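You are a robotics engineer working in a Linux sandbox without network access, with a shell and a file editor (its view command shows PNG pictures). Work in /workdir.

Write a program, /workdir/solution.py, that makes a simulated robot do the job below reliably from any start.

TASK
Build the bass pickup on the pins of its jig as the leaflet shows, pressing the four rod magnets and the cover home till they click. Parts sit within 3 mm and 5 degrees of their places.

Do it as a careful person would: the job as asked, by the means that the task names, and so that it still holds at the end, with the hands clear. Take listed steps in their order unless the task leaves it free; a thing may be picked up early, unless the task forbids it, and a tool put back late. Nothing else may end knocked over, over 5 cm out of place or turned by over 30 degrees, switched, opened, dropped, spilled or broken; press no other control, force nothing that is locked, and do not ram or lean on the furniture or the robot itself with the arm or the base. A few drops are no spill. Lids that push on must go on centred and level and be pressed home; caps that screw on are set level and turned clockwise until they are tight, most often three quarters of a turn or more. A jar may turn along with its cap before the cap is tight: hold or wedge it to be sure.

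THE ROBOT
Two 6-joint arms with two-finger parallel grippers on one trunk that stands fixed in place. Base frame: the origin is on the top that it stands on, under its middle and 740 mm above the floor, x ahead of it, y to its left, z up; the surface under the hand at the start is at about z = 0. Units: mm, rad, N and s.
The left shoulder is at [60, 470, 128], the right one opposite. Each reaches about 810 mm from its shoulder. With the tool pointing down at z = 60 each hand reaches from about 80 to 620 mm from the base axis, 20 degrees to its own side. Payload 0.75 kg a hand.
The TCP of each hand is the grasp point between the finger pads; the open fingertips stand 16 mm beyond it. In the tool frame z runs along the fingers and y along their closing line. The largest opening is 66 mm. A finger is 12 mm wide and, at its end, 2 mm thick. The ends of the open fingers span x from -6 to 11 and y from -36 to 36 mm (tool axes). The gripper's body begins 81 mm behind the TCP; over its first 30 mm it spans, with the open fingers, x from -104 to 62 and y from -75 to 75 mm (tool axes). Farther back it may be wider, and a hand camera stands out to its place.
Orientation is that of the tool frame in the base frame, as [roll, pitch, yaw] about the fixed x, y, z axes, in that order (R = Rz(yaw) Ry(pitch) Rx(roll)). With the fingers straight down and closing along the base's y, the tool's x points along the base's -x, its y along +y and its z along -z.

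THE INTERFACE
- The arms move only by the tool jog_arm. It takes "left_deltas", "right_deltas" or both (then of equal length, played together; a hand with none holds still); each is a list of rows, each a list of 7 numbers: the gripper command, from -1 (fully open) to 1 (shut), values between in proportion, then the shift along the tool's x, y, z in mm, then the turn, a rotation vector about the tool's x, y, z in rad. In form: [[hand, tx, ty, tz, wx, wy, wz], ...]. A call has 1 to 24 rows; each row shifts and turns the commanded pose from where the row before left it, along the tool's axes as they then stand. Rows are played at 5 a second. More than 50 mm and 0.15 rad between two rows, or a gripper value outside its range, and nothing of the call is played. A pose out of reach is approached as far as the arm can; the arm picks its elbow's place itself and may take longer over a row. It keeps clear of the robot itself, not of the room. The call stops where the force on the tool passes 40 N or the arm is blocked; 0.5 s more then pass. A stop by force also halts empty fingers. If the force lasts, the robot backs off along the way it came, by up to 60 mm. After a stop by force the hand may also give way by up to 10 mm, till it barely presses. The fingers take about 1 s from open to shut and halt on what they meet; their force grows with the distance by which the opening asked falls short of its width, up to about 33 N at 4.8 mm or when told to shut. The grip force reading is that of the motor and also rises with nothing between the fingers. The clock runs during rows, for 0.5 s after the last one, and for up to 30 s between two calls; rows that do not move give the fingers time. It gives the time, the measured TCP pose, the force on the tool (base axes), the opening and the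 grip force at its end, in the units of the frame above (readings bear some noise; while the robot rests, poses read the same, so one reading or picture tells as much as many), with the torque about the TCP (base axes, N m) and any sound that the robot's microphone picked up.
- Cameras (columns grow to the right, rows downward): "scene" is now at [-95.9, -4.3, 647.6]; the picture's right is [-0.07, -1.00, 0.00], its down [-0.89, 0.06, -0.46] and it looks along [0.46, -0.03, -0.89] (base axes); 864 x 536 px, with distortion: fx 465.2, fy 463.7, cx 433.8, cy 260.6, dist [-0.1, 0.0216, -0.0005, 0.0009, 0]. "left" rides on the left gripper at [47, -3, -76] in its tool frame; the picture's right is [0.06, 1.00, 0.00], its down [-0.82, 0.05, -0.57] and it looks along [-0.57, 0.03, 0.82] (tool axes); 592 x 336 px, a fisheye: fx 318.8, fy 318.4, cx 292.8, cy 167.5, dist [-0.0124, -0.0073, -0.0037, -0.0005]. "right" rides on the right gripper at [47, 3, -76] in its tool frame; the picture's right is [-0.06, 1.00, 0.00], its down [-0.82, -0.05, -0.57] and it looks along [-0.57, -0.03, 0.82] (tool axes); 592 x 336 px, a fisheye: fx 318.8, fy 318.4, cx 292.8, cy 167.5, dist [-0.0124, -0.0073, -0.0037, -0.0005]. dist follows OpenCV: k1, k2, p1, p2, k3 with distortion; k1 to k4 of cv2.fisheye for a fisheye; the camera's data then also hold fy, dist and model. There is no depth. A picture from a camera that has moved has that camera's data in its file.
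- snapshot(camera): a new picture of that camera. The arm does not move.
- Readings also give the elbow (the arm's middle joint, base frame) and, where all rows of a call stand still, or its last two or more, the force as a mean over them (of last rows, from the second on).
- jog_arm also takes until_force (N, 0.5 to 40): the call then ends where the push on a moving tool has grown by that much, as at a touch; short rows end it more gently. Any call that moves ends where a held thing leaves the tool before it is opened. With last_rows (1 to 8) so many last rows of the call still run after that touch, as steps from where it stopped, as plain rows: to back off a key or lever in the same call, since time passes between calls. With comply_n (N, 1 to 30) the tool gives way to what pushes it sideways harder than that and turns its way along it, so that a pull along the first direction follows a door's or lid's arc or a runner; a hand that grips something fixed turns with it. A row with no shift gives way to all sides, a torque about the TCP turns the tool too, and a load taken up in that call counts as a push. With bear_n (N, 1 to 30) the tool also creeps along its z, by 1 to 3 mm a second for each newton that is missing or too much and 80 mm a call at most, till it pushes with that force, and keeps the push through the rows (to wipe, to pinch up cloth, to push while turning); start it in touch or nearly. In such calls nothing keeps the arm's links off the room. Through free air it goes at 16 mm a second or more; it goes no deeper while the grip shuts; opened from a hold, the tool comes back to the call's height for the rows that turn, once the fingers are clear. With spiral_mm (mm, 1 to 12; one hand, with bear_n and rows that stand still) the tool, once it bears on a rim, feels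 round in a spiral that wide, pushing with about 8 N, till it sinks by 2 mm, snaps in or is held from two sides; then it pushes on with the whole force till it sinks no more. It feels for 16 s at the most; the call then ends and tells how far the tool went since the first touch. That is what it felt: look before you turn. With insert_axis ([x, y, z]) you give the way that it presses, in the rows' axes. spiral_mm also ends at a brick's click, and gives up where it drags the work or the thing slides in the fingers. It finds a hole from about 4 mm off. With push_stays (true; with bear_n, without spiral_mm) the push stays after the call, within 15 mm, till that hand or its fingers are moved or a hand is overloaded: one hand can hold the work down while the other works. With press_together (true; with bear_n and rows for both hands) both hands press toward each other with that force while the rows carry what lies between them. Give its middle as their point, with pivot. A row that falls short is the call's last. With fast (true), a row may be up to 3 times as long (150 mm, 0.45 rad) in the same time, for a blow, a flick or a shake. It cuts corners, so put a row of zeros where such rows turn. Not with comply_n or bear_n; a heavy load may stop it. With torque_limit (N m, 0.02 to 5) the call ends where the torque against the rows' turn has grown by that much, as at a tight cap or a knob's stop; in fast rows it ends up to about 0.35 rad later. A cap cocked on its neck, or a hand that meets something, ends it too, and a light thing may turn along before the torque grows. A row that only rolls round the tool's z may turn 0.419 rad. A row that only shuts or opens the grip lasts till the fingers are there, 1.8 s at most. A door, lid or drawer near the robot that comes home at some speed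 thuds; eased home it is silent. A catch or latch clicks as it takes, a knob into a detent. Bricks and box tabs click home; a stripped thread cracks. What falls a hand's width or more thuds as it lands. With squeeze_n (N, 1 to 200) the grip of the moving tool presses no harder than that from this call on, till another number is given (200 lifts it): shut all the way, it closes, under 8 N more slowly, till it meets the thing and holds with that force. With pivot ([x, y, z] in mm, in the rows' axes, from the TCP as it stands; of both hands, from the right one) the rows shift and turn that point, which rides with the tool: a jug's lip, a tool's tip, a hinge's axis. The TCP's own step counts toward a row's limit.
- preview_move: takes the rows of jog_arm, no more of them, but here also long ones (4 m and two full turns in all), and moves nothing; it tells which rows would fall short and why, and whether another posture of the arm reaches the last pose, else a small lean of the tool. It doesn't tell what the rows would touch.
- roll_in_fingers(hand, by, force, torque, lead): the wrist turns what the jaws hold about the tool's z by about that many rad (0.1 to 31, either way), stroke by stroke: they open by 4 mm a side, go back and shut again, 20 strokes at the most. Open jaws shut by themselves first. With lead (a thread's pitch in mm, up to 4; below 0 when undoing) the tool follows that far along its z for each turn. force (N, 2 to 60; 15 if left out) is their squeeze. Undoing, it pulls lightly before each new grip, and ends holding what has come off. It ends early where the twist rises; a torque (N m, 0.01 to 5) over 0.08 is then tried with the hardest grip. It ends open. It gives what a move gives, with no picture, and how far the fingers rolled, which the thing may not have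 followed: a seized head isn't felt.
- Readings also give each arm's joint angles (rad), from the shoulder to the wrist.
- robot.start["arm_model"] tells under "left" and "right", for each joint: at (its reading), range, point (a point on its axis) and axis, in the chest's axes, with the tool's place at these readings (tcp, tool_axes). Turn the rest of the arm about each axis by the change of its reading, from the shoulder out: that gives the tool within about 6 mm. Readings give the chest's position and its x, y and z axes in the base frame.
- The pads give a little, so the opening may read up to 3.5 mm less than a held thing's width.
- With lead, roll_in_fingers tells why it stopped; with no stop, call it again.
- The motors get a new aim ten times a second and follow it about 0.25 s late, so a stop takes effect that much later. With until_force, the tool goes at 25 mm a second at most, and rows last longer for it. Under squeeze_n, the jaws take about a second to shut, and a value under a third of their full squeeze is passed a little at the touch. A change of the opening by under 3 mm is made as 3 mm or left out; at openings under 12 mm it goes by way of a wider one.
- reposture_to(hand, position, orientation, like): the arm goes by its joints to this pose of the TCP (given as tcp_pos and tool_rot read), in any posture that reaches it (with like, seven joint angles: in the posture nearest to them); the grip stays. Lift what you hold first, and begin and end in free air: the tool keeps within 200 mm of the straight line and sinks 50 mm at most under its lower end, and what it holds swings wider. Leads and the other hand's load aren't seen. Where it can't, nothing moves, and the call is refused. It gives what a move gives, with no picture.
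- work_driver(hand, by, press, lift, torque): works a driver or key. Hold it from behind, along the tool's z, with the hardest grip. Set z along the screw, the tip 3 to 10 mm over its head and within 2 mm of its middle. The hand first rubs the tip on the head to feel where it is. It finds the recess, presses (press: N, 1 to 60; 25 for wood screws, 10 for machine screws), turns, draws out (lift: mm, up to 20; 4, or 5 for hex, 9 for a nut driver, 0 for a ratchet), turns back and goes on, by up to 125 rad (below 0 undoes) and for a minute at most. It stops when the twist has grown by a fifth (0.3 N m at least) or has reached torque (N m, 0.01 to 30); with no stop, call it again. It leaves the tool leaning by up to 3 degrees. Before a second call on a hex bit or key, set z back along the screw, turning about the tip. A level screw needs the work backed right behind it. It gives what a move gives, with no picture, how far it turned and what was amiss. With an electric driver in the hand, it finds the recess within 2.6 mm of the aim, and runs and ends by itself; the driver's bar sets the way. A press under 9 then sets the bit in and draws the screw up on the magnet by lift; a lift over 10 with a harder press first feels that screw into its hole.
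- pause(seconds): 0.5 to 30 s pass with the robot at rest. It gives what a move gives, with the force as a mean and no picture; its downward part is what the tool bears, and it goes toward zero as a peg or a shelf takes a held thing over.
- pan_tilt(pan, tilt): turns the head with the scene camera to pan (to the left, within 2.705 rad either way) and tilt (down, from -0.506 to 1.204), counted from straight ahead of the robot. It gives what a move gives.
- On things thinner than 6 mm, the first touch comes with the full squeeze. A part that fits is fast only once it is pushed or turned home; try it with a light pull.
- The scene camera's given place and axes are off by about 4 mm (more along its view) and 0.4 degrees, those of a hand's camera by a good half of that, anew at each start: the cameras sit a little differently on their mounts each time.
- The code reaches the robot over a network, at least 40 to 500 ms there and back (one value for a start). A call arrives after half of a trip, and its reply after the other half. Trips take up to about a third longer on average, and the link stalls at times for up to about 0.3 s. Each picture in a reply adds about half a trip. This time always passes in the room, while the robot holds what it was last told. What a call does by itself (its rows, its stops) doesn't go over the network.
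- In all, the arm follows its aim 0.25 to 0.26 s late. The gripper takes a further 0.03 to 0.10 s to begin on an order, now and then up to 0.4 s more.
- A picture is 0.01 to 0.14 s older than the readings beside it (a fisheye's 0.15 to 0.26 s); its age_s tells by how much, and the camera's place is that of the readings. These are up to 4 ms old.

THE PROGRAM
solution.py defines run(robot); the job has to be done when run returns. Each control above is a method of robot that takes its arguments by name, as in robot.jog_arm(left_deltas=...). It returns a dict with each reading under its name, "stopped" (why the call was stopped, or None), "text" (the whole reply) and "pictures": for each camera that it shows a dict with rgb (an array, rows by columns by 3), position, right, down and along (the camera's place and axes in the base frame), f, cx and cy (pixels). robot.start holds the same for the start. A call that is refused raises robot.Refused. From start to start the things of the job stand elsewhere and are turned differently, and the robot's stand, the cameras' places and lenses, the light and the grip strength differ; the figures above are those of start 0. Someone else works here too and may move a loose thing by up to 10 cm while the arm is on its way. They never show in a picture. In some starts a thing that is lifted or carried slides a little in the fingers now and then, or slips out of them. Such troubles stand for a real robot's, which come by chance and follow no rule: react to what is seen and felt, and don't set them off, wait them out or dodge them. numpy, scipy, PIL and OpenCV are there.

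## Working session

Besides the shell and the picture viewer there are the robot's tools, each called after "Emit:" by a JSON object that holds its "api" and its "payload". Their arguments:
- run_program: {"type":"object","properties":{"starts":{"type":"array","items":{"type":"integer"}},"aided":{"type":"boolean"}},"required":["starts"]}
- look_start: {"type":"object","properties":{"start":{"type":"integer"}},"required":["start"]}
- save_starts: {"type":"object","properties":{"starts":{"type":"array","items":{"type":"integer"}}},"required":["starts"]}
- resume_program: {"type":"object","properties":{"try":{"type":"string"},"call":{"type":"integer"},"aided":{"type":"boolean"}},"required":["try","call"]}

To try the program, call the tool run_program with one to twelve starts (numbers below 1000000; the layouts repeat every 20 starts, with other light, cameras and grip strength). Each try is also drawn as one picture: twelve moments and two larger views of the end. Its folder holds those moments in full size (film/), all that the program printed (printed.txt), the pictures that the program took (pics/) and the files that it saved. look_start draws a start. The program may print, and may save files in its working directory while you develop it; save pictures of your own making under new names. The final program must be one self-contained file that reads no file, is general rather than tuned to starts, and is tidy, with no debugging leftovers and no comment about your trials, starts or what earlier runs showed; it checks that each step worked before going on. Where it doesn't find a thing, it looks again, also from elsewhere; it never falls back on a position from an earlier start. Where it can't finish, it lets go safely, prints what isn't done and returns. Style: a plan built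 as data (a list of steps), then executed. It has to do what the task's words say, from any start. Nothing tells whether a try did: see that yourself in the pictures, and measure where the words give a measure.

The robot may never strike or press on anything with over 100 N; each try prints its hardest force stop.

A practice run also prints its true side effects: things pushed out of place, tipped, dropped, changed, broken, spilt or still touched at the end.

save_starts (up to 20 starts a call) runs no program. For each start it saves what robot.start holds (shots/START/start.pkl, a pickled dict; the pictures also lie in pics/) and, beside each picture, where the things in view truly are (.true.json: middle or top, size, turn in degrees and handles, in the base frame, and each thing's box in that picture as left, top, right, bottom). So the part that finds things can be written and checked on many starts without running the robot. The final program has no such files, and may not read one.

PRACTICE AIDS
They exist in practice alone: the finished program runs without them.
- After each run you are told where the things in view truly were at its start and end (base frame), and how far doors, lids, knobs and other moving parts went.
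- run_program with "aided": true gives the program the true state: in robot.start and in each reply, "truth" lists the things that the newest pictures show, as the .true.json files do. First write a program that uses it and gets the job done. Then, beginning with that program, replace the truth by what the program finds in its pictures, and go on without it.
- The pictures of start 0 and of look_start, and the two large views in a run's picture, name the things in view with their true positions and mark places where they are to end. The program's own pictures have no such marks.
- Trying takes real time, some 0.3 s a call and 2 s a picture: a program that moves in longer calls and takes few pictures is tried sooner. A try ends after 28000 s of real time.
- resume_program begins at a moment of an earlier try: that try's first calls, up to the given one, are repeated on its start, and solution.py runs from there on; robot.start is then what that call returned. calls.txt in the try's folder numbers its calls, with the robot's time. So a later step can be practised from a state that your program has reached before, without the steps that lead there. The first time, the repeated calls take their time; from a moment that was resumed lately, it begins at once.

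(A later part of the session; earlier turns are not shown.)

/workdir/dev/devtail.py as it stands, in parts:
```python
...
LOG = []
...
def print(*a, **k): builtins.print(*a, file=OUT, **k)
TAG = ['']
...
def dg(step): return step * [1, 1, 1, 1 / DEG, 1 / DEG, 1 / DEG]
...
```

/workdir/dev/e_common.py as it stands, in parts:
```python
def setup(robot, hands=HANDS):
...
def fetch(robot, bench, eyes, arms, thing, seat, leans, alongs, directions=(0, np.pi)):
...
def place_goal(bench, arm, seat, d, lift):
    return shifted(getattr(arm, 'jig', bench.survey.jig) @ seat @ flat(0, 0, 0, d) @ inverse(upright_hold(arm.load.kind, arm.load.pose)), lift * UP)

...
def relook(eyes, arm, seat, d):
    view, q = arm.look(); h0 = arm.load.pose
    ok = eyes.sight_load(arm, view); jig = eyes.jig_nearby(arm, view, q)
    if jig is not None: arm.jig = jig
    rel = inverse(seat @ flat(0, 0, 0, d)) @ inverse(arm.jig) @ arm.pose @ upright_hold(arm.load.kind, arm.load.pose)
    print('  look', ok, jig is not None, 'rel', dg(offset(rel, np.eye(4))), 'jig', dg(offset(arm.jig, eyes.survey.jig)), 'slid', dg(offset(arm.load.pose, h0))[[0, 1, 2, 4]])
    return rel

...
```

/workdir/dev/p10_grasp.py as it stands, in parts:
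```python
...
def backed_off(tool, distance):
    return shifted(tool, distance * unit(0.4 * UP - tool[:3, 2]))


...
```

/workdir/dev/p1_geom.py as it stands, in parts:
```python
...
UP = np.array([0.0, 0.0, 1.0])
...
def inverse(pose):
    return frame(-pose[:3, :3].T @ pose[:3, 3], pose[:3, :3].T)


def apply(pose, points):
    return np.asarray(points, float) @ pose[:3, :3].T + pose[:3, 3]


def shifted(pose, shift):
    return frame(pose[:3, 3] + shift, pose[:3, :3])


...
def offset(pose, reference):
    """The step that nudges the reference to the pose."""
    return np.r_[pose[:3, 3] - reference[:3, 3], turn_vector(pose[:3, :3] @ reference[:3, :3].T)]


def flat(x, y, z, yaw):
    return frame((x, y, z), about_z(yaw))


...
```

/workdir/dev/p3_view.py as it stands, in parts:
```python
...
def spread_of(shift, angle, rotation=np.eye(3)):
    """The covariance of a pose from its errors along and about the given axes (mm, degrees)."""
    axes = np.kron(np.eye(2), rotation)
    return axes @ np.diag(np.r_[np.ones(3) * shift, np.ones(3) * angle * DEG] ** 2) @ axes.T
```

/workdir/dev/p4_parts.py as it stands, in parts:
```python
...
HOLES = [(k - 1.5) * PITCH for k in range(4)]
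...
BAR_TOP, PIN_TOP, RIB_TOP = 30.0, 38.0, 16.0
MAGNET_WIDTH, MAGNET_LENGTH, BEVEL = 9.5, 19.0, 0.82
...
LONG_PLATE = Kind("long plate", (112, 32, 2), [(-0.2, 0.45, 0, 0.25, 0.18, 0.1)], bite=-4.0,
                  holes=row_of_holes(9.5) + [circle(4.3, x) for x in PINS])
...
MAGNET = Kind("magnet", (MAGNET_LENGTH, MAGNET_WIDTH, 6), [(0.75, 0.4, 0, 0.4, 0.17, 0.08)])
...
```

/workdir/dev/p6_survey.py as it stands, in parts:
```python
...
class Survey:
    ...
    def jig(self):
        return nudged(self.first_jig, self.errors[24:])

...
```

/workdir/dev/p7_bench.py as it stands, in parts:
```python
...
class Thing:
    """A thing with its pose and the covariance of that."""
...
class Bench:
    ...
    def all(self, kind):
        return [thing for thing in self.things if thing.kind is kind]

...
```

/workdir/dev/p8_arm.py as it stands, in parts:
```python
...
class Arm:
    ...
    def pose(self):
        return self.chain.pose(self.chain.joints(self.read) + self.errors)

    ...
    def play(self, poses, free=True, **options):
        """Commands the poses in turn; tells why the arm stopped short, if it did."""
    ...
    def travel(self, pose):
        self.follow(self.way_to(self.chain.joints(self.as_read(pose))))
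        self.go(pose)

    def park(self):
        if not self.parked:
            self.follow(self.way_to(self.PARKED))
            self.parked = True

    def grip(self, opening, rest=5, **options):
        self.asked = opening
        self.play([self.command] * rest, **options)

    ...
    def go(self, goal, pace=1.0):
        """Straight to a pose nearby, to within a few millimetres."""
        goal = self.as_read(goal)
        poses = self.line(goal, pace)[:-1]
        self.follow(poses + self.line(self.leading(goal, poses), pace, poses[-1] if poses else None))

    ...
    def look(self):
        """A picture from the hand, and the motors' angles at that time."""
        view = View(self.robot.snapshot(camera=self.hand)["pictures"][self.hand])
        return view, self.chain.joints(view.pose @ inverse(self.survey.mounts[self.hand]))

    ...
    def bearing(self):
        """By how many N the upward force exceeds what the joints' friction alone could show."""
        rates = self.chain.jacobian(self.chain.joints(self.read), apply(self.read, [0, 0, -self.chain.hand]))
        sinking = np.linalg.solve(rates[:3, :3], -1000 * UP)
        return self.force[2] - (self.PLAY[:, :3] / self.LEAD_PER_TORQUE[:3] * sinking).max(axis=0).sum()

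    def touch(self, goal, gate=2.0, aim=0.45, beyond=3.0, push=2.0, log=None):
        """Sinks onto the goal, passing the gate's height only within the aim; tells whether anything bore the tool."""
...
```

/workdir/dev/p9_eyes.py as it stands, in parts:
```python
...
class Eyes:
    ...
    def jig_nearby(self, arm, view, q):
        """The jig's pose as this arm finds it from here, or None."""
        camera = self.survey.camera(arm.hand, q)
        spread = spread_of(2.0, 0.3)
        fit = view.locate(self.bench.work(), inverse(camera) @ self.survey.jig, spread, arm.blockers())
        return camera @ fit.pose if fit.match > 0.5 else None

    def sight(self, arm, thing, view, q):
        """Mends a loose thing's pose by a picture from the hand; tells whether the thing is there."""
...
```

```bash
cd /workdir/dev; cat p8_arm.py p9_eyes.py p10_grasp.py
```

```text
# ---------------------------------------------------------------- the arms

DRAWS = np.random.default_rng(0).normal(size=(200, 1, 6))
DRAWS = (DRAWS * [[1], [-1]]).reshape(-1, 6)


class Trouble(Exception):
    """A step did not go as planned."""


def tool_reading(reply, hand):
    roll, pitch, yaw = reply[hand + "_tool_rot"]
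    return frame(reply[hand + "_tcp_pos"], about_z(yaw) @ about_y(pitch) @ about_x(roll))


class Arm:
    """One arm. Goals are true poses; the command and the readings are in the motors' own reckoning."""

    PARKED = np.array([0.0, -0.55, 1.9, 0.0, 1.6, 0.0])
    ROW_SHIFT, ROW_TURN, ROWS = 35.0, 0.13, 24
    # A joint slides once its command leads it by more than its play, and creeps by a share of a smaller lead.
    PLAY = np.array([[-3, -24, -9, -2.7, -4.2, -2.8], [3, 14.5, 7, 2.7, 4.4, 2.8]]) / 1000
    CREEP = np.array([0.08, 0.025, 0.06, 0, 0, 0])
    LEAD_PER_TORQUE = np.array([7, 12, 7.7, 40, 16, 0]) / 1000
    LEAD_DOUBT = np.array([0.7, 1.4, 1.8, 1.2, 1.5, 1.0]) / 1000
    TORQUE_TRUST = {"shifted": np.array([0.3, 0.25, 0.25, 0.4, 0.4, 0]),
                    "turned": np.array([0.3, 0.5, 0.8, 0.6, 0.9, 0])}

    def __init__(self, robot, hand, bench):
        self.robot, self.hand, self.bench, self.survey = robot, hand, bench, bench.survey
        self.chain = self.survey.chains[hand]
        self.reply = robot.start
        self.read = self.command = tool_reading(robot.start, hand)
        self.asked = WIDEST
        self.load = None
        self.parked = False

    @property
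    def errors(self):
        return self.survey.joint_errors(self.hand)

    @property
    def pose(self):
        return self.chain.pose(self.chain.joints(self.read) + self.errors)

    @property
    def opening(self):
        return self.reply[self.hand + "_opening"]

    @property
    def force(self):
        return np.array(self.reply.get(self.hand + "_mean force", self.reply[self.hand + "_ft_force"]))

    def angles(self, pose):
        """The motors' angles for a true pose, or None if it is out of reach."""
        q = self.chain.joints(pose)
        return None if q is None or self.chain.slack(q - self.errors) < 0 else q - self.errors

    def as_read(self, pose):
        q = self.angles(pose)
        if q is None:
            raise Trouble(f"the {self.hand} hand cannot reach its goal")
        return self.chain.pose(q)

    def balls(self, q, opening, load=None):
        """Balls that cover the hand, its load and the forearm at the motors' angles."""
        pose, _, points = self.chain.links(q + self.errors)
        rows = hand_balls(round(opening))
        if load:
            rows = np.r_[rows, np.insert(apply(load.pose, load.kind.shape.edges[::3, :3]), 3, 1.0, axis=1)]
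        forearm = points[2] + np.outer(np.linspace(0.3, 1, 5), points[4] - points[2])
        return np.r_[np.c_[apply(pose, rows[:, :3]), rows[:, 3]], np.insert(forearm, 3, 50.0, axis=1)]

    def rows(self, poses):
        grip = float(np.clip(1 - 2 * self.asked / WIDEST, -1, 1))
        steps = [inverse(before) @ pose for before, pose in zip([self.command] + poses, poses)]
        return [[grip, *step[:3, 3].tolist(), *turn_vector(step[:3, :3]).tolist()] for step in steps]

    def trailing(self, poses):
        """Where the joints come to rest after the commands, each trailing its own by up to its play."""
        q = self.chain.joints(self.read)
        for pose in poses:
            aim = self.chain.joints(pose)
            q = aim - np.clip(aim - q, *self.PLAY)
        return q

    def note(self, reply):
        self.reply, self.read = reply, tool_reading(reply, self.hand)

    def reckon(self, before, expected, turned):
        """Mends the estimate of the command by how the joints went and by the torques that they read."""
        q, aim = self.chain.joints(self.read), self.chain.joints(self.command)
        rates = self.chain.jacobian(q, apply(self.read, [0, 0, -self.chain.hand]))
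        torques = -rates.T @ np.r_[self.force / 1000, self.reply[self.hand + "_wrist_torque"]]
        lead = aim - (expected if turned else q)
        lead += self.TORQUE_TRUST["turned" if turned else "shifted"] * (torques * self.LEAD_PER_TORQUE - lead)
        if not turned:
            lead += np.where(np.abs(q - before) > 0.003, np.sign(q - before), 0)
        self.command = self.chain.pose(q + np.clip(lead, *self.PLAY))

    def play(self, poses, free=True, **options):
        """Commands the poses in turn; tells why the arm stopped short, if it did."""
        self.parked = False
        for first in range(0, len(poses), self.ROWS):
            part = poses[first:first + self.ROWS]
            rows, before, expected = self.rows(part), self.chain.joints(self.read), self.trailing(part)
            self.note(self.robot.jog_arm(**{self.hand + "_deltas": rows}, **options))
            self.command = part[-1]
            reason = self.reply["stopped"] or next((key for key in self.reply if "out of reach" in key), None)
            if reason:
                self.command = self.read
                return reason
            if free:
                self.reckon(before, expected, np.abs(rows)[:, 4:].max() > 1e-6)
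        return None

    def leading(self, goal, poses=()):
        """The command that takes the joints to a pose as read, after the given commands."""
        q, before = self.chain.joints(goal), self.trailing([self.command, *poses])
        return self.chain.pose(q + np.clip(self.PLAY[1] * (q - before) / 0.003, *self.PLAY))

    def best_shift(self, wanted, weights):
        """The shift of the command that best brings about a small step of the tool, given the joints' play."""
        q = self.chain.joints(self.read)
        rates = self.chain.jacobian(q, self.read[:3, 3])
        joint_rates = np.linalg.inv(rates)[:, :3]
        shifts = np.linalg.inv(joint_rates[:3])
        leads = self.chain.joints(self.command) - q + DRAWS[:10] * self.LEAD_DOUBT
        best = joint_rates[:3] @ wanted[:3]
        for scatter in (0.015, 0.006, 0.002, 0.0007):
            trials = np.r_[best + scatter * DRAWS[:, :3] * [0.4, 1, 1], [best]]
            lead = leads + (trials @ (joint_rates @ shifts).T)[:, None]
            moves = lead - (1 - self.CREEP) * np.clip(lead, *self.PLAY)
            cost = (((moves @ rates.T - wanted) @ weights.T) ** 2).sum(axis=2).mean(axis=1)
            best = trials[(cost + ((trials * 8) ** 2).sum(axis=1)).argmin()]
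        return shifts @ best

    def line(self, end, pace=1.0, start=None):
        """Poses from the start, or else the command, straight to the end."""
        start = self.command if start is None else start
        step = offset(end, start)
        count = int(max(norm(step[:3]) / self.ROW_SHIFT, norm(step[3:]) / self.ROW_TURN) / pace) + 1
        return [nudged(start, step * (i + 1) / count) for i in range(count)]

    def sweep(self, waypoints):
        """Joint angles along straight legs through the waypoints, one for each row."""
        path = []
        for start, end in zip(waypoints, waypoints[1:]):
            poses = [self.chain.pose(q) for q in np.linspace(start, end, 9)]
            steps = np.array([offset(after, before) for before, after in zip(poses, poses[1:])])
            count = 8 * max(np.linalg.norm(steps[:, :3], axis=1).max() / self.ROW_SHIFT,
                            np.linalg.norm(steps[:, 3:], axis=1).max() / self.ROW_TURN)
            path += list(np.linspace(start, end, int(count) + 2)[1:])
        return path

    def allows(self, poses):
        """Whether the robot itself would go through the poses."""
        some = poses[::-1][::-(-len(poses) // self.ROWS)][::-1]
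        reply = self.robot.preview_move(**{self.hand + "_deltas": self.rows(some)})
        return not any("fall short" in key for key in reply)

    def routes(self, start, end):
        """Waypoints between two postures, the shorter ways first."""
        def raised(q, by):
            return q + [0, -by, 0, 0, by, 0] if q[4] + by < 2 else q + [0, -by, 0, 0, 0, 0]
        yield [start, end]
        for by in (0.08, 0.2, 0.4):
            yield [start, raised(start, by), raised(end, by), end]
        for waist, shoulder, elbow in ((0.6, 0.0, 1.6), (0.5, -0.4, 1.8), (0.3, -0.6, 2.0)):
            for by in (0.1, 0.35):
                turns = [np.array([waist, shoulder, elbow, 0, 1.5, q[5]]) for q in (start, end)]
                yield [start, raised(start, by), *turns, raised(end, by), end]

    def way_to(self, end, onward=(), margin=14.0):
        """Poses through free air to the motors' angles, from which the onward poses are allowed; or None."""
        start = self.chain.joints(self.command)
        obstacles = self.bench.obstacles()
        opening = self.load.kind.width if self.load else max(self.opening, self.asked)
        ends = [obstacles.room(self.balls(q, opening, self.load)) for q in (start, end)]
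        refusals = 0
        for waypoints in self.routes(start, end):
            path = self.sweep(waypoints)
            near = np.linalg.norm(np.array(path)[:, None] - [start, end], axis=2)
            needs = np.minimum((ends + 25 * near - 2).min(axis=1), margin)
            if refusals < 4 and all(self.chain.slack(q) > -0.05
                                    and obstacles.room(self.balls(q, opening, self.load)) > need
                                    for q, need in zip(path, needs)):
                poses = [self.chain.pose(q) for q in path]
                if self.allows(poses + list(onward)):
                    return poses
                refusals += 1
        return None

    def follow(self, poses):
        reason = self.play(poses + poses[-1:]) if poses else "there is no free way"
        if reason:
            raise Trouble(f"the {self.hand} arm did not arrive: {reason}")

    def travel(self, pose):
        self.follow(self.way_to(self.chain.joints(self.as_read(pose))))
        self.go(pose)

    def park(self):
        if not self.parked:
            self.follow(self.way_to(self.PARKED))
            self.parked = True

    def grip(self, opening, rest=5, **options):
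        self.asked = opening
        self.play([self.command] * rest, **options)

    def nudge(self, step, pace=1.0):
        self.follow(self.line(nudged(self.command, step), pace))

    def go(self, goal, pace=1.0):
        """Straight to a pose nearby, to within a few millimetres."""
        goal = self.as_read(goal)
        poses = self.line(goal, pace)[:-1]
        self.follow(poses + self.line(self.leading(goal, poses), pace, poses[-1] if poses else None))

    def steer(self, goal, way=-UP, shift=0.5, depth=0.8, rounds=12):
        """Closes in on the goal along the way by pure shifts; tells whether it got there."""
        goal = self.as_read(goal)
        weights = np.diag([1, 1, 1, 15, 15, 15.0])
        weights[:3, :3] -= 0.55 * np.outer(way, way)
        for _ in range(rounds):
            error = offset(goal, self.read)
            along = error[:3] @ way
            aside = norm(error[:3] - along * way)
            if aside < shift and -2 * depth < along < depth:
                return True
            error[:3] -= way * min(max(along, 0), max(0.4 * along - 0.6, 0) + max(aside - shift, 0))
            self.follow(self.line(shifted(self.command, self.best_shift(error, weights))))
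        return False

    def look(self):
        """A picture from the hand, and the motors' angles at that time."""
        view = View(self.robot.snapshot(camera=self.hand)["pictures"][self.hand])
        return view, self.chain.joints(view.pose @ inverse(self.survey.mounts[self.hand]))

    def blockers(self):
        """What the fingers and their load hide, in the camera's axes."""
        solids = finger_solids(self.opening) + (self.load.solids() if self.load else [])
        return moved_solids(solids, inverse(self.survey.mount(self.hand)))

    def bearing(self):
        """By how many N the upward force exceeds what the joints' friction alone could show."""
        rates = self.chain.jacobian(self.chain.joints(self.read), apply(self.read, [0, 0, -self.chain.hand]))
        sinking = np.linalg.solve(rates[:3, :3], -1000 * UP)
        return self.force[2] - (self.PLAY[:, :3] / self.LEAD_PER_TORQUE[:3] * sinking).max(axis=0).sum()

    def touch(self, goal, gate=2.0, aim=0.45, beyond=3.0, push=2.0, log=None):
        """Sinks onto the goal, passing the gate's height only within the aim; tells whether anything bore the tool."""
        goal, level = self.as_read(goal), np.inf
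        for count in range(60):
            error = offset(goal, self.read)
            height, aside = -error[2], norm(error[:2])
            if self.bearing() > push:
                return True
            if height < -beyond:
                break
            level = min(level, height + 0.5) - 0.7
            if height > gate + 1:
                level = gate + 0.4 * (height - gate - 1)
            elif height > gate - 1 and aside > aim * (1 + count / 25):
                level = gate
            error[2:] = max(level - height, -8), 0, 0, 0
            self.follow([shifted(self.command, self.best_shift(error, np.diag([1, 1, 0.6, 10, 10, 10])))] * 2)
            if log: log()
        return False


# ---------------------------------------------------------------- looking

class Eyes:
    """Keeps the bench's record in step with what the cameras show."""

    BOUNDS = [(0, 680), (-520, 520)]

    def __init__(self, robot, bench):
        self.robot, self.bench, self.survey = robot, bench, bench.survey
        self.scene_shift = np.zeros(3)

    def scene_chart(self, pan=0.0, tilt=1.05):
        self.robot.pan_tilt(pan=pan, tilt=tilt)
        self.robot.pause(seconds=0.5)
        view = View(self.robot.snapshot(camera="scene")["pictures"]["scene"])
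        return Chart(view, shifted(view.pose, self.scene_shift), self.BOUNDS)

    def sight_jig(self, arm, view, q):
        prior, rates = self.survey.expect(arm.hand, q)
        spread = self.survey.doubt(rates)
        fit = view.locate(self.bench.work(), prior, spread, arm.blockers())
        if fit.match > 0.5:
            self.survey.add(arm.hand, q, fit, prior, spread)
        return fit

    def jig_nearby(self, arm, view, q):
        """The jig's pose as this arm finds it from here, or None."""
        camera = self.survey.camera(arm.hand, q)
        spread = spread_of(2.0, 0.3)
        fit = view.locate(self.bench.work(), inverse(camera) @ self.survey.jig, spread, arm.blockers())
        return camera @ fit.pose if fit.match > 0.5 else None

    def sight(self, arm, thing, view, q):
        """Mends a loose thing's pose by a picture from the hand; tells whether the thing is there."""
        camera = self.survey.camera(arm.hand, q)
        axes = in_axes(camera[:3, :3])
        spread = axes @ (thing.spread + JITTER) @ axes.T
        others = moved_solids(self.bench.solids(thing), inverse(camera))
        fit = view.locate(thing.kind.shape, inverse(camera) @ thing.pose, spread, arm.blockers() + others)
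        if fit.match < 0.4:
            return False
        thing.pose = camera @ fit.pose
        thing.spread = axes.T @ np.linalg.inv(np.linalg.inv(spread) + fit.information) @ axes + JITTER
        return True

    def sight_load(self, arm, view):
        """Mends the pose of what the hand holds; tells whether it was seen."""
        load, mount = arm.load, self.survey.mount(arm.hand)
        axes = in_axes(mount[:3, :3])
        spread = axes @ load.spread @ axes.T
        fingers = moved_solids(finger_solids(load.kind.width + 2), inverse(mount)) if load.kind is not MAGNET else []
        fit = view.locate(load.kind.shape, inverse(mount) @ load.pose, spread, fingers)
        if fit.match < 0.4:
            return False
        load.pose = mount @ fit.pose
        return True


# ---------------------------------------------------------------- grasps

def heading_of(thing):
    axis = thing.pose[:3, 2 if thing.kind is MAGNET else 0]
    return np.arctan2(axis[1], axis[0])


class Grasp:
    """A way to take a thing across its width: the tool's heading and lean, and how far from the middle."""

    def __init__(self, arm, heading, lean, along):
        self.arm, self.heading, self.lean, self.along = arm, heading, lean, along

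    def tool(self, thing):
        heading = self.heading + wrap(heading_of(thing) - self.heading, np.pi)
        rotation = tool_axes(heading, self.lean)
        corners = np.array([[x, 0, FINGERTIP] for x in TIP_CORNERS]) @ rotation.T
        share = 0.5 + 0.5 * np.clip(self.lean / (25 * DEG), -1, 1)
        tip = share * corners[0] + (1 - share) * corners[1]
        place = thing.pose[:3, 3] + self.along * about_z(heading)[:, 0] - tip
        foot = thing.pose[2, 3] - thing.kind.lying[2, 3]
        place[2] = max(foot + thing.kind.bite, min(foot, 0.0)) - corners[:, 2].min()
        return frame(place, rotation)


def backed_off(tool, distance):
    return shifted(tool, distance * unit(0.4 * UP - tool[:3, 2]))


def upright_hold(kind, hold):
    """A held thing's pose in the tool's axes, turned so that its top is up and its x toward the heading."""
    top = hold[:3, 2] * np.sign(hold[:3, 2] @ [0.7, 0, -0.7])
    ahead = unit(np.cross([0, 1, 0], top)) if kind is MAGNET else hold[:3, 0] * -np.sign(hold[0, 0])
    return frame(hold[:3, 3], np.array([ahead, np.cross(top, ahead), top]).T)


def strain(arm, poses, opening, obstacles):
    """What it costs the arm to take the poses; infinite where it cannot."""
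    cost = 0.0
    for pose in poses:
        q = arm.angles(pose)
        if q is None or arm.chain.slack(q) < 0.08:
            return np.inf
        room = obstacles.room(arm.balls(q, opening))
        if room < 0:
            return np.inf
        cost = max(cost, 0.08 / arm.chain.slack(q) + max(0, 1 - room / 2) + (max(0, q[2] - 2.4) + abs(q[3]) / 4))
    return cost
```

```bash
cd /workdir/dev; cat devtail.py e_common.py e_mag.py mk.sh so.sh
```

```text
import pickle, time as _time, os
np.set_printoptions(precision=2, suppress=True, linewidth=200)
LOG = []
import builtins, traceback
OUT = open('out.txt', 'w', buffering=1)
def print(*a, **k): builtins.print(*a, file=OUT, **k)
TAG = ['']
class Recorder:
    def __init__(s, robot): s._r = robot; s.start = robot.start; s.Refused = robot.Refused; s.n = 0; s.truth = None; s.keys = set(robot.start) | {'stopped', 'taken', 'stops so far', 'left_mean force', 'right_mean force'} | {h + " joints allow a turn about the tool's z of" for h in HANDS}
    def __getattr__(s, name):
        def call(**kw):
            r = getattr(s._r, name)(**kw); s.n += 1
            if r.get('truth'): s.truth = r['truth']
            LOG.append(dict(n=s.n, name=name, tag=TAG[0], kw=kw, r={k: v for k, v in r.items() if k != 'pictures'}, pics=r.get('pictures') if KEEP else None))
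            heard = {k: v for k, v in r.items() if k not in s.keys} if name != 'preview_move' else None
            if heard or r.get('stopped'): print('   #%d' % s.n, name, str(r.get('stopped'))[:110], heard)
            return r
        return call
KEEP = True
_locate = View.locate
_count = [0]
def locate(s, shape, prior, spread, blockers=(), tries=3):
    fit = _locate(s, shape, prior, spread, blockers, tries)
    if s.fisheye:
        if not hasattr(s, 'im'):
            _count[0] += 1; s.k = 0; s.file = 'o%03d_%s.jpg' % (_count[0], TAG[0].replace(' ', '_'))
            s.im = cv2.resize(s.rgb[:, 96:496, ::-1].astype(np.uint8), None, fx=2, fy=2, interpolation=cv2.INTER_CUBIC)
        c = [(0, 255, 0), (255, 0, 255), (0, 255, 255), (255, 255, 0)][s.k % 4]
        for p in s.contour(shape, fit.pose, blockers)[1]:
            cv2.circle(s.im, tuple(int(x) for x in ((p - [96, 0] + 0.5) * 2 - 0.5) * 16), 12, c, -1, cv2.LINE_AA, 4)
        cv2.putText(s.im, '%s m%.2f s%.0f' % (s.file[:4], fit.match, fit.support), (4, 18 + 20 * s.k), 0, 0.6, c, 2, cv2.LINE_AA); s.k += 1
        os.makedirs('o', exist_ok=True); cv2.imwrite('o/' + s.file, s.im, [1, 92])
    return fit
View.locate = locate
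def dg(step): return step * [1, 1, 1, 1 / DEG, 1 / DEG, 1 / DEG]
_run = run
def run(robot):
    robot = Recorder(robot)
    try: _run(robot)
    except Exception as e: print(traceback.format_exc()); builtins.print('EXC', repr(e))
    finally: pickle.dump(dict(start=robot.start, log=LOG), open('log.pkl', 'wb'))


def setup(robot, hands=HANDS):
    st = robot.start
    chains = {h: Chain(st['arm_model'][h], np.array(st['chest position'])) for h in HANDS}
    mounts = {h: inverse(tool_reading(st, h)) @ View(st['pictures'][h]).pose for h in HANDS}
    survey = Survey(chains, mounts); survey.first_jig = flat(300, 0, 0, np.pi / 2)
    bench = Bench(survey); eyes = Eyes(robot, bench)
    arms = {h: Arm(robot, h, bench) for h in HANDS}
    for a in arms.values(): a.park()
    chart = eyes.scene_chart()
    survey.first_jig = chart.find(JIG)[0][1]
    survey.first_jig = flat(*survey.first_jig[:2, 3], 0, yaw_of(survey.first_jig))
    for k, b in ((LEAFLET, 0), (BOARD, 0), (RACK, 0), (LONG_PLATE, 16), (SHORT_PLATE, 16), (COIL, 0), (COVER, 0)):
        bench.things.append(Thing(k, chart.find(k, b)[0][1]))
    for sc, p in chart.find(MAGNET, 0, 4): bench.things.append(Thing(MAGNET, p))
    TAG[0] = 'cal'
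    for h in hands:
        arm = arms[h]; obstacles = bench.obstacles()
        for n in range(4):
            cands = []
            for heading in np.arange(0, 360, 30) * DEG:
                for lean in np.array([-35, -15, 0, 20, 42]) * DEG:
                    R = tool_axes(heading, lean)
                    for d in (70, 90, 110):
                        pose = frame(survey.jig[:3, 3] + 25 * UP - R @ [-15 + d * 0.4 * min(lean, 0) * -0.0, 0, 16 + d], R)
                        q = arm.angles(pose)
                        if q is not None and arm.chain.slack(q) > 0.1 and obstacles.room(arm.balls(q, 66)) > (24 if n else 32):
                            gain = np.linalg.slogdet(survey.doubt(survey.expect(h, q)[1]))[1] if n else -abs(lean)
                            gain -= 0.15 * np.abs(q - arm.chain.joints(arm.command)).max()
                            cands.append((gain, pose, heading, lean, d))
                            break
            for best in sorted(cands, key=lambda c: -c[0]):
                way = arm.way_to(arm.angles(best[1]))
                if way: break
            arm.follow(way); arm.play([arm.command])
            fit = eyes.sight_jig(arm, *arm.look())
            print(h, 'cal %.0f %.0f %d match %.2f' % (best[2] / DEG, best[3] / DEG, best[4], fit.match))
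        print(survey.errors[12 * HANDS.index(h):][:12] * np.r_[np.ones(6) / DEG, 1, 1, 1, np.ones(3) / DEG], survey.jig[:3, 3])
        arm.park()
    eyes.scene_shift[:2] = (survey.jig - survey.first_jig)[:2, 3]
    for t in bench.things: t.pose = shifted(t.pose, eyes.scene_shift)
    return survey, bench, eyes, arms

def fetch(robot, bench, eyes, arms, thing, seat, leans, alongs, directions=(0, np.pi)):
    kind = thing.kind; obstacles = bench.obstacles(thing); opts = []; opening = kind.width + 14
    for arm in arms:
        for heading in heading_of(thing) + np.array([0, np.pi]):
            for lean in np.array(leans) * DEG:
                for along in alongs:
                    g = Grasp(arm, heading, lean, along); pick = g.tool(thing)
                    c = strain(arm, [pick, backed_off(pick, 45)], opening, obstacles)
                    if c < np.inf:
                        hold = upright_hold(kind, inverse(pick) @ thing.pose)
                        for d in directions:
                            place = bench.survey.jig @ seat @ flat(0, 0, 0, d) @ inverse(hold)
                            c2 = strain(arm, [shifted(place, 8 * UP), shifted(place, 45 * UP)], kind.width + 6, Obstacles(bench.obstacles(thing) and [p for t in bench.things if t is not thing for p in t.solids()] + bench.robot_solids))
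                            if c2 < np.inf: opts.append((c + c2 + abs(lean - leans[0] * DEG) + abs(along - alongs[0]) / 30, g, d))
    if not opts: print('no plan', kind.name); return None
    for cost, g, d in sorted(opts, key=lambda o: o[0]):
        arm = g.arm; arm.asked = 66
        if arm.way_to(arm.angles(backed_off(g.tool(thing), 45)), [arm.as_read(g.tool(thing))]): break
    else: print('no way'); return None
    print(kind.name, arm.hand, 'heading %.0f lean %.0f along %.0f dir %.0f cost %.2f' % (g.heading / DEG, g.lean / DEG, g.along, d / DEG, cost))
    TAG[0] = 'pick'
    arm.asked = 66
    arm.travel(backed_off(g.tool(thing), 45))
    ok = eyes.sight(arm, thing, *arm.look()); print(' sight', ok, thing.pose[:3, 3])
    arm.asked = opening
    way = unit(g.tool(thing)[:3, 3] - backed_off(g.tool(thing), 1)[:3, 3])
    arm.go(backed_off(g.tool(thing), 20))
    ok = eyes.sight(arm, thing, *arm.look()); print(' sight', ok, thing.pose[:3, 3])
    n0 = robot.n
    if kind is MAGNET:
        r = arm.touch(g.tool(thing), 4, 1.0, 5, log=lambda: print('     t', dg(offset(arm.pose, g.tool(thing))), arm.bearing()))
    else: r = arm.steer(g.tool(thing), way, 0.6, 0.5, 6)
    print(' at grasp', r, robot.n - n0, dg(offset(arm.pose, g.tool(thing))), arm.force)
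    eyes.sight(arm, thing, *arm.look())
    arm.grip(0, 8, squeeze_n=SQUEEZE)
    print(' opening', arm.opening, arm.reply[arm.hand + '_grip_force'])
    bench.things.remove(thing)
    arm.load = Thing(kind, inverse(arm.pose) @ thing.pose, spread_of(2, [0.5, 3, 0.5])); arm.load.pose = centred(kind, arm.load.pose)
    h0 = arm.load.pose
    arm.go(shifted(arm.pose, 50 * UP), 0.5)
    TAG[0] = 'held'
    ok = eyes.sight_load(arm, arm.look()[0]); print(' load', ok, arm.load.pose[:3, 3], dg(offset(arm.load.pose, h0)), arm.opening)
    return arm, d
SQUEEZE = 20

def place_goal(bench, arm, seat, d, lift):
    return shifted(getattr(arm, 'jig', bench.survey.jig) @ seat @ flat(0, 0, 0, d) @ inverse(upright_hold(arm.load.kind, arm.load.pose)), lift * UP)

def centred(kind, pose):
    k = 2 if kind is MAGNET else 0
    a = pose[:3, k]; b = unit(a * [1, 0, 1])
    return frame(pose[:3, 3] * [1, 0, 1], turn(np.cross(a, b)) @ pose[:3, :3])

def relook(eyes, arm, seat, d):
    view, q = arm.look(); h0 = arm.load.pose
    ok = eyes.sight_load(arm, view); jig = eyes.jig_nearby(arm, view, q)
    if jig is not None: arm.jig = jig
    rel = inverse(seat @ flat(0, 0, 0, d)) @ inverse(arm.jig) @ arm.pose @ upright_hold(arm.load.kind, arm.load.pose)
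    print('  look', ok, jig is not None, 'rel', dg(offset(rel, np.eye(4))), 'jig', dg(offset(arm.jig, eyes.survey.jig)), 'slid', dg(offset(arm.load.pose, h0))[[0, 1, 2, 4]])
    return rel

def bare(robot):
    st = robot.start
    chains = {h: Chain(st['arm_model'][h], np.array(st['chest position'])) for h in HANDS}
    mounts = {h: inverse(tool_reading(st, h)) @ View(st['pictures'][h]).pose for h in HANDS}
    survey = Survey(chains, mounts); survey.first_jig = flat(300, 0, 0, np.pi / 2)
    bench = Bench(survey)
    arms = {h: Arm(robot, h, bench) for h in HANDS}
    for a in arms.values(): a.park()
    return arms

def seat_plate(robot, bench, eyes, arm, kind=LONG_PLATE, z=BAR_TOP, touch=10):
    seat = flat(0, 0, z, 0)
    arm, d = fetch(robot, bench, eyes, arm, bench.all(kind)[0], seat, [0, 10, -10, 20, -20, 30, -30], [0])
    TAG[0] = 'seat'
    goal = lambda lift: place_goal(bench, arm, seat, d, lift)
    arm.travel(goal(touch + 30)); relook(eyes, arm, seat, d)
    arm.go(goal(touch + 12)); relook(eyes, arm, seat, d)
    n0 = robot.n; r = arm.steer(goal(touch + 2), shift=0.35); print(' steer', r, robot.n - n0); relook(eyes, arm, seat, d)
    for i in range(8):
        e = offset(arm.as_read(goal(0)), arm.read)
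        arm.play([shifted(arm.command, arm.best_shift(np.r_[e[:2], -2.5, 0, 0, 0], np.diag([1, 1, 0.5, 15, 15, 15])))] * 2, free=e[2] < -3)
        print('  ', i, dg(offset(arm.pose, goal(0))), arm.force)
        if arm.force[2] > 7: break
    relook(eyes, arm, seat, d)
    arm.grip(kind.width + 10, 6); arm.load = None; del arm.jig; arm.go(shifted(arm.pose, 50 * UP))
    TAG[0] = 'check'
    view, q = arm.look(); jig = eyes.jig_nearby(arm, view, q); t = Thing(kind, jig @ seat, spread_of([1, 1, 0.2], [0.1, 0.1, 1]))
    print(' placed', eyes.sight(arm, t, view, q), dg(offset(inverse(jig) @ t.pose, seat)))
    bench.built.append(Thing(kind, seat))
    return arm
def run(robot):
    survey, bench, eyes, arms = setup(robot)
    seat_plate(robot, bench, eyes, [arms['left']]).park()
    holes = sorted(HOLES, key=lambda x: -apply(survey.jig, [x, 0, 0])[1])
    d = 0 if survey.jig[1, 0] < 0 else np.pi
    for k, m in enumerate(sorted(bench.all(MAGNET), key=lambda m: -m.pose[0, 3])):
        seat = flat(holes[0], 0, BAR_TOP + MAGNET_LENGTH / 2, 0)
        try: got = fetch(robot, bench, eyes, [arms['right']], m, seat, [-40, -45, -35, -50], [-4], [d])
        except Trouble as e: print(e); continue
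        if not got: continue
        holes.pop(0); arm = got[0]
        TAG[0] = 'seat'
        goal = lambda lift, x=0, y=0: place_goal(bench, arm, seat @ flat(x, y, 0, 0), d, lift)
        where = lambda: (inverse(seat) @ inverse(arm.jig) @ arm.pose @ upright_hold(MAGNET, arm.load.pose) @ [0, 0, -9.5, 1])[:3] + [0, 0, 9.5]
        arm.travel(goal(40)); relook(eyes, arm, seat, d)
        u = [(0, 1), (0, -1), (1, 0), (-1, 0)][len(holes)]
        for r in (3, 1.6, 1.1, 0.6, 0):
            x, y = r * np.array(u)
            arm.go(goal(16, x, y)); arm.go(goal(10, x, y)); relook(eyes, arm, seat, d); n0 = robot.n
            r = arm.touch(goal(0, x, y), 4, log=lambda: print('     t', where(), arm.bearing()))
            print(' touch', (x, y), r, robot.n - n0, where(), arm.force); relook(eyes, arm, seat, d)
            if any(e['r'].get('heard') for e in LOG[n0:]): break
        arm.grip(20, 6, free=False); arm.load = None; arm.go(backed_off(arm.pose, 30), 0.3)
        TAG[0] = 'check'
        view, q = arm.look(); jig = eyes.jig_nearby(arm, view, q); t = Thing(MAGNET, jig @ seat, spread_of(2, 4))
        print(' placed', eyes.sight(arm, t, view, q), dg(offset(inverse(jig) @ t.pose, seat)))
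        bench.built.append(Thing(MAGNET, seat)); del arm.jig
    arms['right'].park()
#!/bin/bash
cd /workdir/dev; cat $(ls p[0-9]*_*.py | sort -V | grep -v "${SKIP:-NONE}") "$@" devtail.py > ../solution.py; python3 -m py_compile ../solution.py
#!/bin/bash
# so.sh run [first] [keep] : out.txt with the step lines thinned
tail -n +${2:-11} $(ls -d /workdir/runs/$1 | tail -1)/out.txt | cut -c1-${4:-150} | awk -v K=${3:-3} '/^     t/{a[n++]=$0;next}{for(i=(n>K?n-K:0);i<n;i++)print a[i]; n=0; print}'
```

```bash
cd /workdir/runs; cut -c1-170 025_start102/out.txt | head -60; ls 025_start102 025_start102/o
```

```text
left cal 300 0 70 match 0.88
left cal 60 -35 70 match 0.77
left cal 90 42 70 match 0.92
left cal 210 -35 70 match 0.77
[ 0.92  0.64 -0.48 -5.17 -2.97 -1.49  0.13  0.5   0.23 -0.24 -0.02  0.02] [386.23  85.74   0.02]
right cal 60 -15 70 match 0.79
right cal 300 42 70 match 0.81
right cal 180 42 70 match 0.77
right cal 90 -35 70 match 0.92
[-0.11 -0.24 -0.09 -2.04  0.8   3.85 -1.98  0.66 -1.31  0.07  0.17  0.26] [373.9   75.49   0.07]
long plate left heading 245 lean 0 along 0 dir 180 cost 0.30
 sight True [315.18 347.42  16.53]
 sight True [315.45 347.42  16.52]
 at grasp True 5 [-0.19 -0.02 -0.87  0.03  0.68 -0.29] [-4.6  3.4  1.6]
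 opening 31.1 17.7
 load True [ 4.1  -0.45 10.93] [ 0.26 -0.45  0.03  0.   -0.38 -0.18] 31.1
  look True True rel [ 0.33  0.16 39.27 -0.18  0.28  0.16] jig [-0.4   0.01  0.27 -0.01 -0.   -0.01] slid [ 0.17  0.   -0.09  0.12]
  look True True rel [ 1.38  0.53 22.49  0.17 -0.31 -0.02] jig [-0.35 -0.1   0.05 -0.01  0.   -0.02] slid [-0.   -0.01 -0.05  0.  ]
 steer True 3
  look True True rel [-0.15  0.08 11.96 -0.08  0.25 -0.2 ] jig [-0.37 -0.13  0.28 -0.02 -0.01 -0.02] slid [-0.1   0.   -0.03  0.16]
   0 [ 0.32 -0.5   9.83  0.14  0.08 -0.23] [-2.5  2.3  1.5]
   1 [ 0.41 -0.6   9.53  0.14  0.08 -0.23] [-4.5  4.7  2.7]
   2 [ 0.78 -0.93  9.26  0.03 -0.03 -0.3 ] [ 4.6 -6.8 11.7]
  look True True rel [ 0.82  0.94  9.36 -0.02 -0.11 -0.32] jig [-0.5  -0.2   0.2  -0.01 -0.   -0.  ] slid [ 0.   -0.01 -0.02 -0.13]
 placed False [ 0. -0.  0.  0.  0.  0.]
magnet right heading 128 lean -35 along -4 dir 180 cost 1.04
 sight True [286.22  61.03   4.66]
 sight True [286.04  60.61   4.3 ]
     t [ 0.74  1.5  11.96 -0.17  0.14 -0.03] -1.751600375407075
     t [-0.24 -0.18  6.5  -0.18  0.01  0.22] -0.18952013755968355
     t [-0.16  0.24  5.41 -0.05 -0.12  0.21] 0.44364974704860005
     t [-0.15  0.23  4.11 -0.18  0.02  0.23] -0.7804525931312953
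     t [ 0.04  0.34  4.11 -0.11 -0.05  0.16] -1.391014656272289
     t [ 0.15  0.33  3.61 -0.18  0.02  0.23] -0.7579994789476971
     t [ 0.33  0.13  2.02 -0.24  0.09  0.19] -0.9424154109178986
     t [ 0.44  0.23  2.02 -0.24  0.09  0.19] 0.38803566545770485
     t [ 0.51  0.24  2.02 -0.12  0.13  0.1 ] 0.16777777095420543
     t [ 0.61  0.34  2.01 -0.12  0.13  0.1 ] 0.9182307828601206
     t [ 0.82  0.84  1.91 -0.09  0.1   0.12] 2.4700337123338967
 at grasp True 11 [ 0.82  0.84  1.91 -0.09  0.1   0.12] [ -8.02 -12.77   4.94]
 opening 8.1 19.1
 load True [ 4.78 -0.21 16.21] [ 1.46 -0.21 -0.1   0.01 -0.12  0.02] 8.1
Traceback (most recent call last):
  File "solution.py", line 1300, in run
    try: _run(robot)
         ~~~~^^^^^^^
  File "solution.py", line 1246, in run
    arm.travel(goal(40)); relook(eyes, arm, seat, d)
                          ~~~~~~^^^^^^^^^^^^^^^^^^^^
  File "solution.py", line 1198, in relook
    rel = inverse(seat @ flat(0, 0, 0, d)) @ inverse(arm.jig) @ arm.pose @ upright_hold(arm.load.kind, arm.load.pose)
                                                     ^^^^^^^
AttributeError: 'Arm' object has no attribute 'jig'

025_start102:
calls.txt
film
film.png
log.pkl
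o
out.txt
pics
printed.txt
solution.py

025_start102/o:
o001_cal.jpg
o002_cal.jpg
o003_cal.jpg
o004_cal.jpg
o005_cal.jpg
o006_cal.jpg
o007_cal.jpg
o008_cal.jpg
o009_pick.jpg
o010_pick.jpg
o011_pick.jpg
o012_held.jpg
o013_seat.jpg
o014_seat.jpg
o015_seat.jpg
o016_seat.jpg
o017_check.jpg
o018_pick.jpg
o019_pick.jpg
o020_pick.jpg
o021_held.jpg
o022_seat.jpg
```

```bash
cd /workdir/dev; cat mont.py zoom.py tru.py
```

```text
import sys,glob,cv2,numpy as np
from plot import grid
# mont.py rundir first last [cols] [scale] [crop rows]
fs=sorted(glob.glob(sorted(glob.glob('/workdir/runs/'+sys.argv[1]))[-1]+'/o/*.jpg'))
sel=[]
for p in sys.argv[2].split(','):
    a=p.split('-');sel+=list(range(int(a[0]),int(a[-1])+1))
cols=int(sys.argv[3]) if len(sys.argv)>3 else 3;sc=float(sys.argv[4]) if len(sys.argv)>4 else 0.65;rows=int(sys.argv[5]) if len(sys.argv)>5 else 672
grid([cv2.resize(cv2.imread(f)[:rows],None,fx=sc,fy=sc,interpolation=cv2.INTER_AREA) for f in fs if int(f.split('/')[-1][1:4]) in sel],cols,'/workdir/v/a.png')
import sys,glob,cv2,numpy as np,pickle
from plot import grid
# zoom.py run calls x0 y0 x1 y1 scale cols [gamma]: raw crops of the snapshots
L=pickle.load(open(sorted(glob.glob('/workdir/runs/'+sys.argv[1]))[-1]+'/log.pkl','rb'))['log']
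ns=[int(x) for x in sys.argv[2].split(',')];x0,y0,x1,y1=map(int,sys.argv[3:7]);sc=float(sys.argv[7]);g=float(sys.argv[9]) if len(sys.argv)>9 else 1
ims=[]
for e in L:
    if e['n'] in ns:
        im=np.asarray(list(e['pics'].values())[0]['rgb'])[y0:y1,x0:x1,::-1]
        im=cv2.resize((255*(im/255)**g).astype(np.uint8),None,fx=sc,fy=sc,interpolation=cv2.INTER_CUBIC);cv2.putText(im,str(e['n']),(4,16),0,0.6,(0,255,0),2);ims.append(im)
grid(ims,int(sys.argv[8]),'/workdir/v/a.png')
import pickle,sys,glob
L=pickle.load(open(sorted(glob.glob('/workdir/runs/'+sys.argv[1]))[-1]+'/log.pkl','rb'))['log']
a,b=int(sys.argv[3]),int(sys.argv[4]);last=None
for e in L:
    if a<=e['n']<=b and e['r'].get('truth'):
        s=[(t['centre'],t['yaw'],t['tilt'],t['foot_top_z']) for t in e['r']['truth'] if sys.argv[2] in t['name'] and t['centre'][2]>8]
        if s!=last: print(e['n'],e['name'],s)
        last=s
```

```bash
cd /workdir/dev; python3 mont.py '025*102' 14-17 2 1.0 560; python3 tru.py '025*102' 'long' 40 80
```

```text
40 preview_move [([306.0, 349.0, 17.0], -116.0, 0, [16.0, 18.0])]
59 jog_arm [([306.0, 349.0, 18.0], -116.0, 0, [16.0, 19.0])]
60 jog_arm [([307.0, 349.0, 71.0], -115.0, 0, [69.0, 72.0])]
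62 preview_move [([308.0, 348.0, 71.0], -115.0, 0, [70.0, 73.0])]
63 jog_arm [([369.0, 81.0, 68.0], -90.0, 1, [66.0, 70.0])]
64 jog_arm [([370.0, 78.0, 69.0], -90.0, 1, [67.0, 71.0])]
66 jog_arm [([371.0, 77.0, 52.0], -90.0, 0, [51.0, 53.0])]
68 jog_arm [([370.0, 78.0, 46.0], -90.0, 0, [45.0, 48.0])]
69 jog_arm [([370.0, 79.0, 43.0], -90.0, 0, [42.0, 45.0])]
70 jog_arm [([370.0, 79.0, 42.0], -90.0, 0, [40.0, 44.0])]
71 snapshot [([370.0, 79.0, 42.0], -90.0, 0, [40.0, 43.0])]
72 jog_arm [([371.0, 78.0, 40.0], -90.0, 0, [38.0, 41.0])]
73 jog_arm [([371.0, 78.0, 39.0], -90.0, 0, [38.0, 41.0])]
74 jog_arm [([371.0, 78.0, 39.0], -90.0, 0, [38.0, 40.0])]
76 jog_arm [([393.0, 77.0, 22.0], -90.0, 35, [12.0, 32.0])]
```

View /workdir/v/a.png

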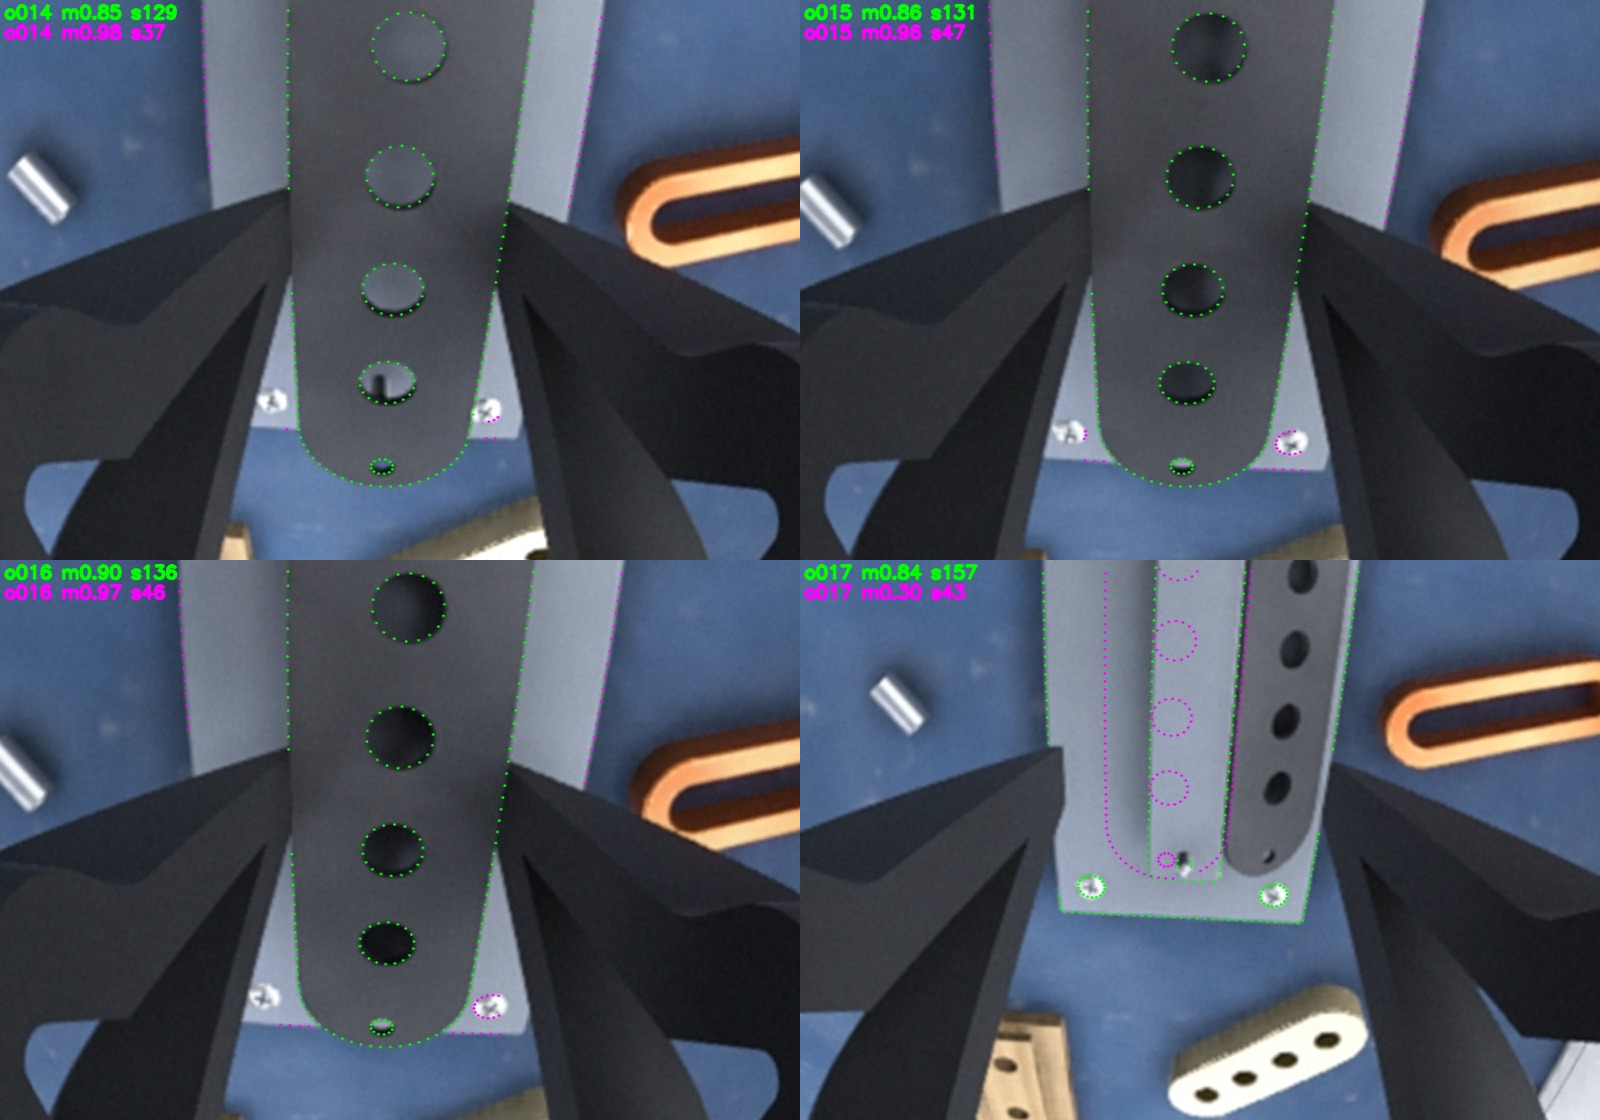

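```bash
cd /workdir/dev; cat > e_spi.py <<'EOF'
def spiral(robot, arm, mm=4, bear=6, rows=2):
    t0 = arm.reply['time']
    axis = (arm.pose[:3, :3].T @ -UP).tolist()
    arm.play([arm.command] * rows, free=False, spiral_mm=mm, bear_n=bear, insert_axis=axis)
    arm.command = arm.read
    print('   spiral %.1f s' % (arm.reply['time'] - t0), arm.force, arm.bearing())

def run(robot):
    global SQUEEZE
    SQUEEZE = 200
    survey, bench, eyes, arms = setup(robot)
    kind = LONG_PLATE; seat = flat(0, 0, BAR_TOP, 0)
    arm, d = fetch(robot, bench, eyes, [arms['left']], bench.all(kind)[0], seat, [0, 10, -10, 20, -20, 30, -30], [0])
    TAG[0] = 'seat'
    goal = lambda lift, x=0, y=0: place_goal(bench, arm, seat @ flat(x, y, 0, 0), d, lift)
    arm.travel(goal(40)); relook(eyes, arm, seat, d)
    for x, y in ((0, 2), (-2, 0), (2, -2), (0, 0)):
        arm.go(goal(26, x, y)); arm.go(goal(17, x, y)); relook(eyes, arm, seat, d); n0 = robot.n
        r = arm.touch(goal(0, x, y), 11)
        print(' touch', (x, y), r, robot.n - n0, arm.force); rel = relook(eyes, arm, seat, d)
        if rel[2, 3] > 3:
            spiral(robot, arm); relook(eyes, arm, seat, d)
    arm.grip(kind.width + 10, 6); arm.load = None; del arm.jig; arm.go(shifted(arm.pose, 50 * UP))
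    TAG[0] = 'check'
    view, q = arm.look(); jig = eyes.jig_nearby(arm, view, q); t = Thing(kind, jig @ seat, spread_of([1, 1, 0.2], [0.1, 0.1, 1]))
    print(' placed', eyes.sight(arm, t, view, q), dg(offset(inverse(jig) @ t.pose, seat)))
    bench.built.append(Thing(kind, seat)); arm.park()
    holes = sorted(HOLES, key=lambda x: -apply(survey.jig, [x, 0, 0])[1])
    d = 0 if survey.jig[1, 0] < 0 else np.pi
    for k, m in enumerate(sorted(bench.all(MAGNET), key=lambda m: -m.pose[0, 3])):
        seat = flat(holes[0], 0, BAR_TOP + MAGNET_LENGTH / 2, 0)
        try: got = fetch(robot, bench, eyes, [arms['right']], m, seat, [-40, -45, -35, -50], [-4], [d])
        except Trouble as e: print(e); continue
        if not got: continue
        holes.pop(0); arm = got[0]
        TAG[0] = 'seat'
        goal = lambda lift, x=0, y=0: place_goal(bench, arm, seat @ flat(x, y, 0, 0), d, lift)
        arm.travel(goal(40)); relook(eyes, arm, seat, d)
        x, y = 2.5 * np.array([(0, 1), (0, -1), (1, 0), (-1, 0)][len(holes)])
        arm.go(goal(16, x, y)); arm.go(goal(10, x, y)); relook(eyes, arm, seat, d); n0 = robot.n
        r = arm.touch(goal(0, x, y), 4)
        print(' touch', (x, y), r, robot.n - n0, arm.force); relook(eyes, arm, seat, d)
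        if not any(e['r'].get('heard') for e in LOG[n0:]):
            spiral(robot, arm); relook(eyes, arm, seat, d)
        arm.grip(20, 6, free=False); arm.load = None; arm.go(backed_off(arm.pose, 30), 0.3)
        TAG[0] = 'check'
        view, q = arm.look(); jig = eyes.jig_nearby(arm, view, q); t = Thing(MAGNET, jig @ seat, spread_of(2, 4))
        print(' placed', eyes.sight(arm, t, view, q), dg(offset(inverse(jig) @ t.pose, seat)))
        bench.built.append(Thing(MAGNET, seat)); del arm.jig
    arms['right'].park()
EOF
./mk.sh e_common.py e_spi.py
```

```text
(no output)
```

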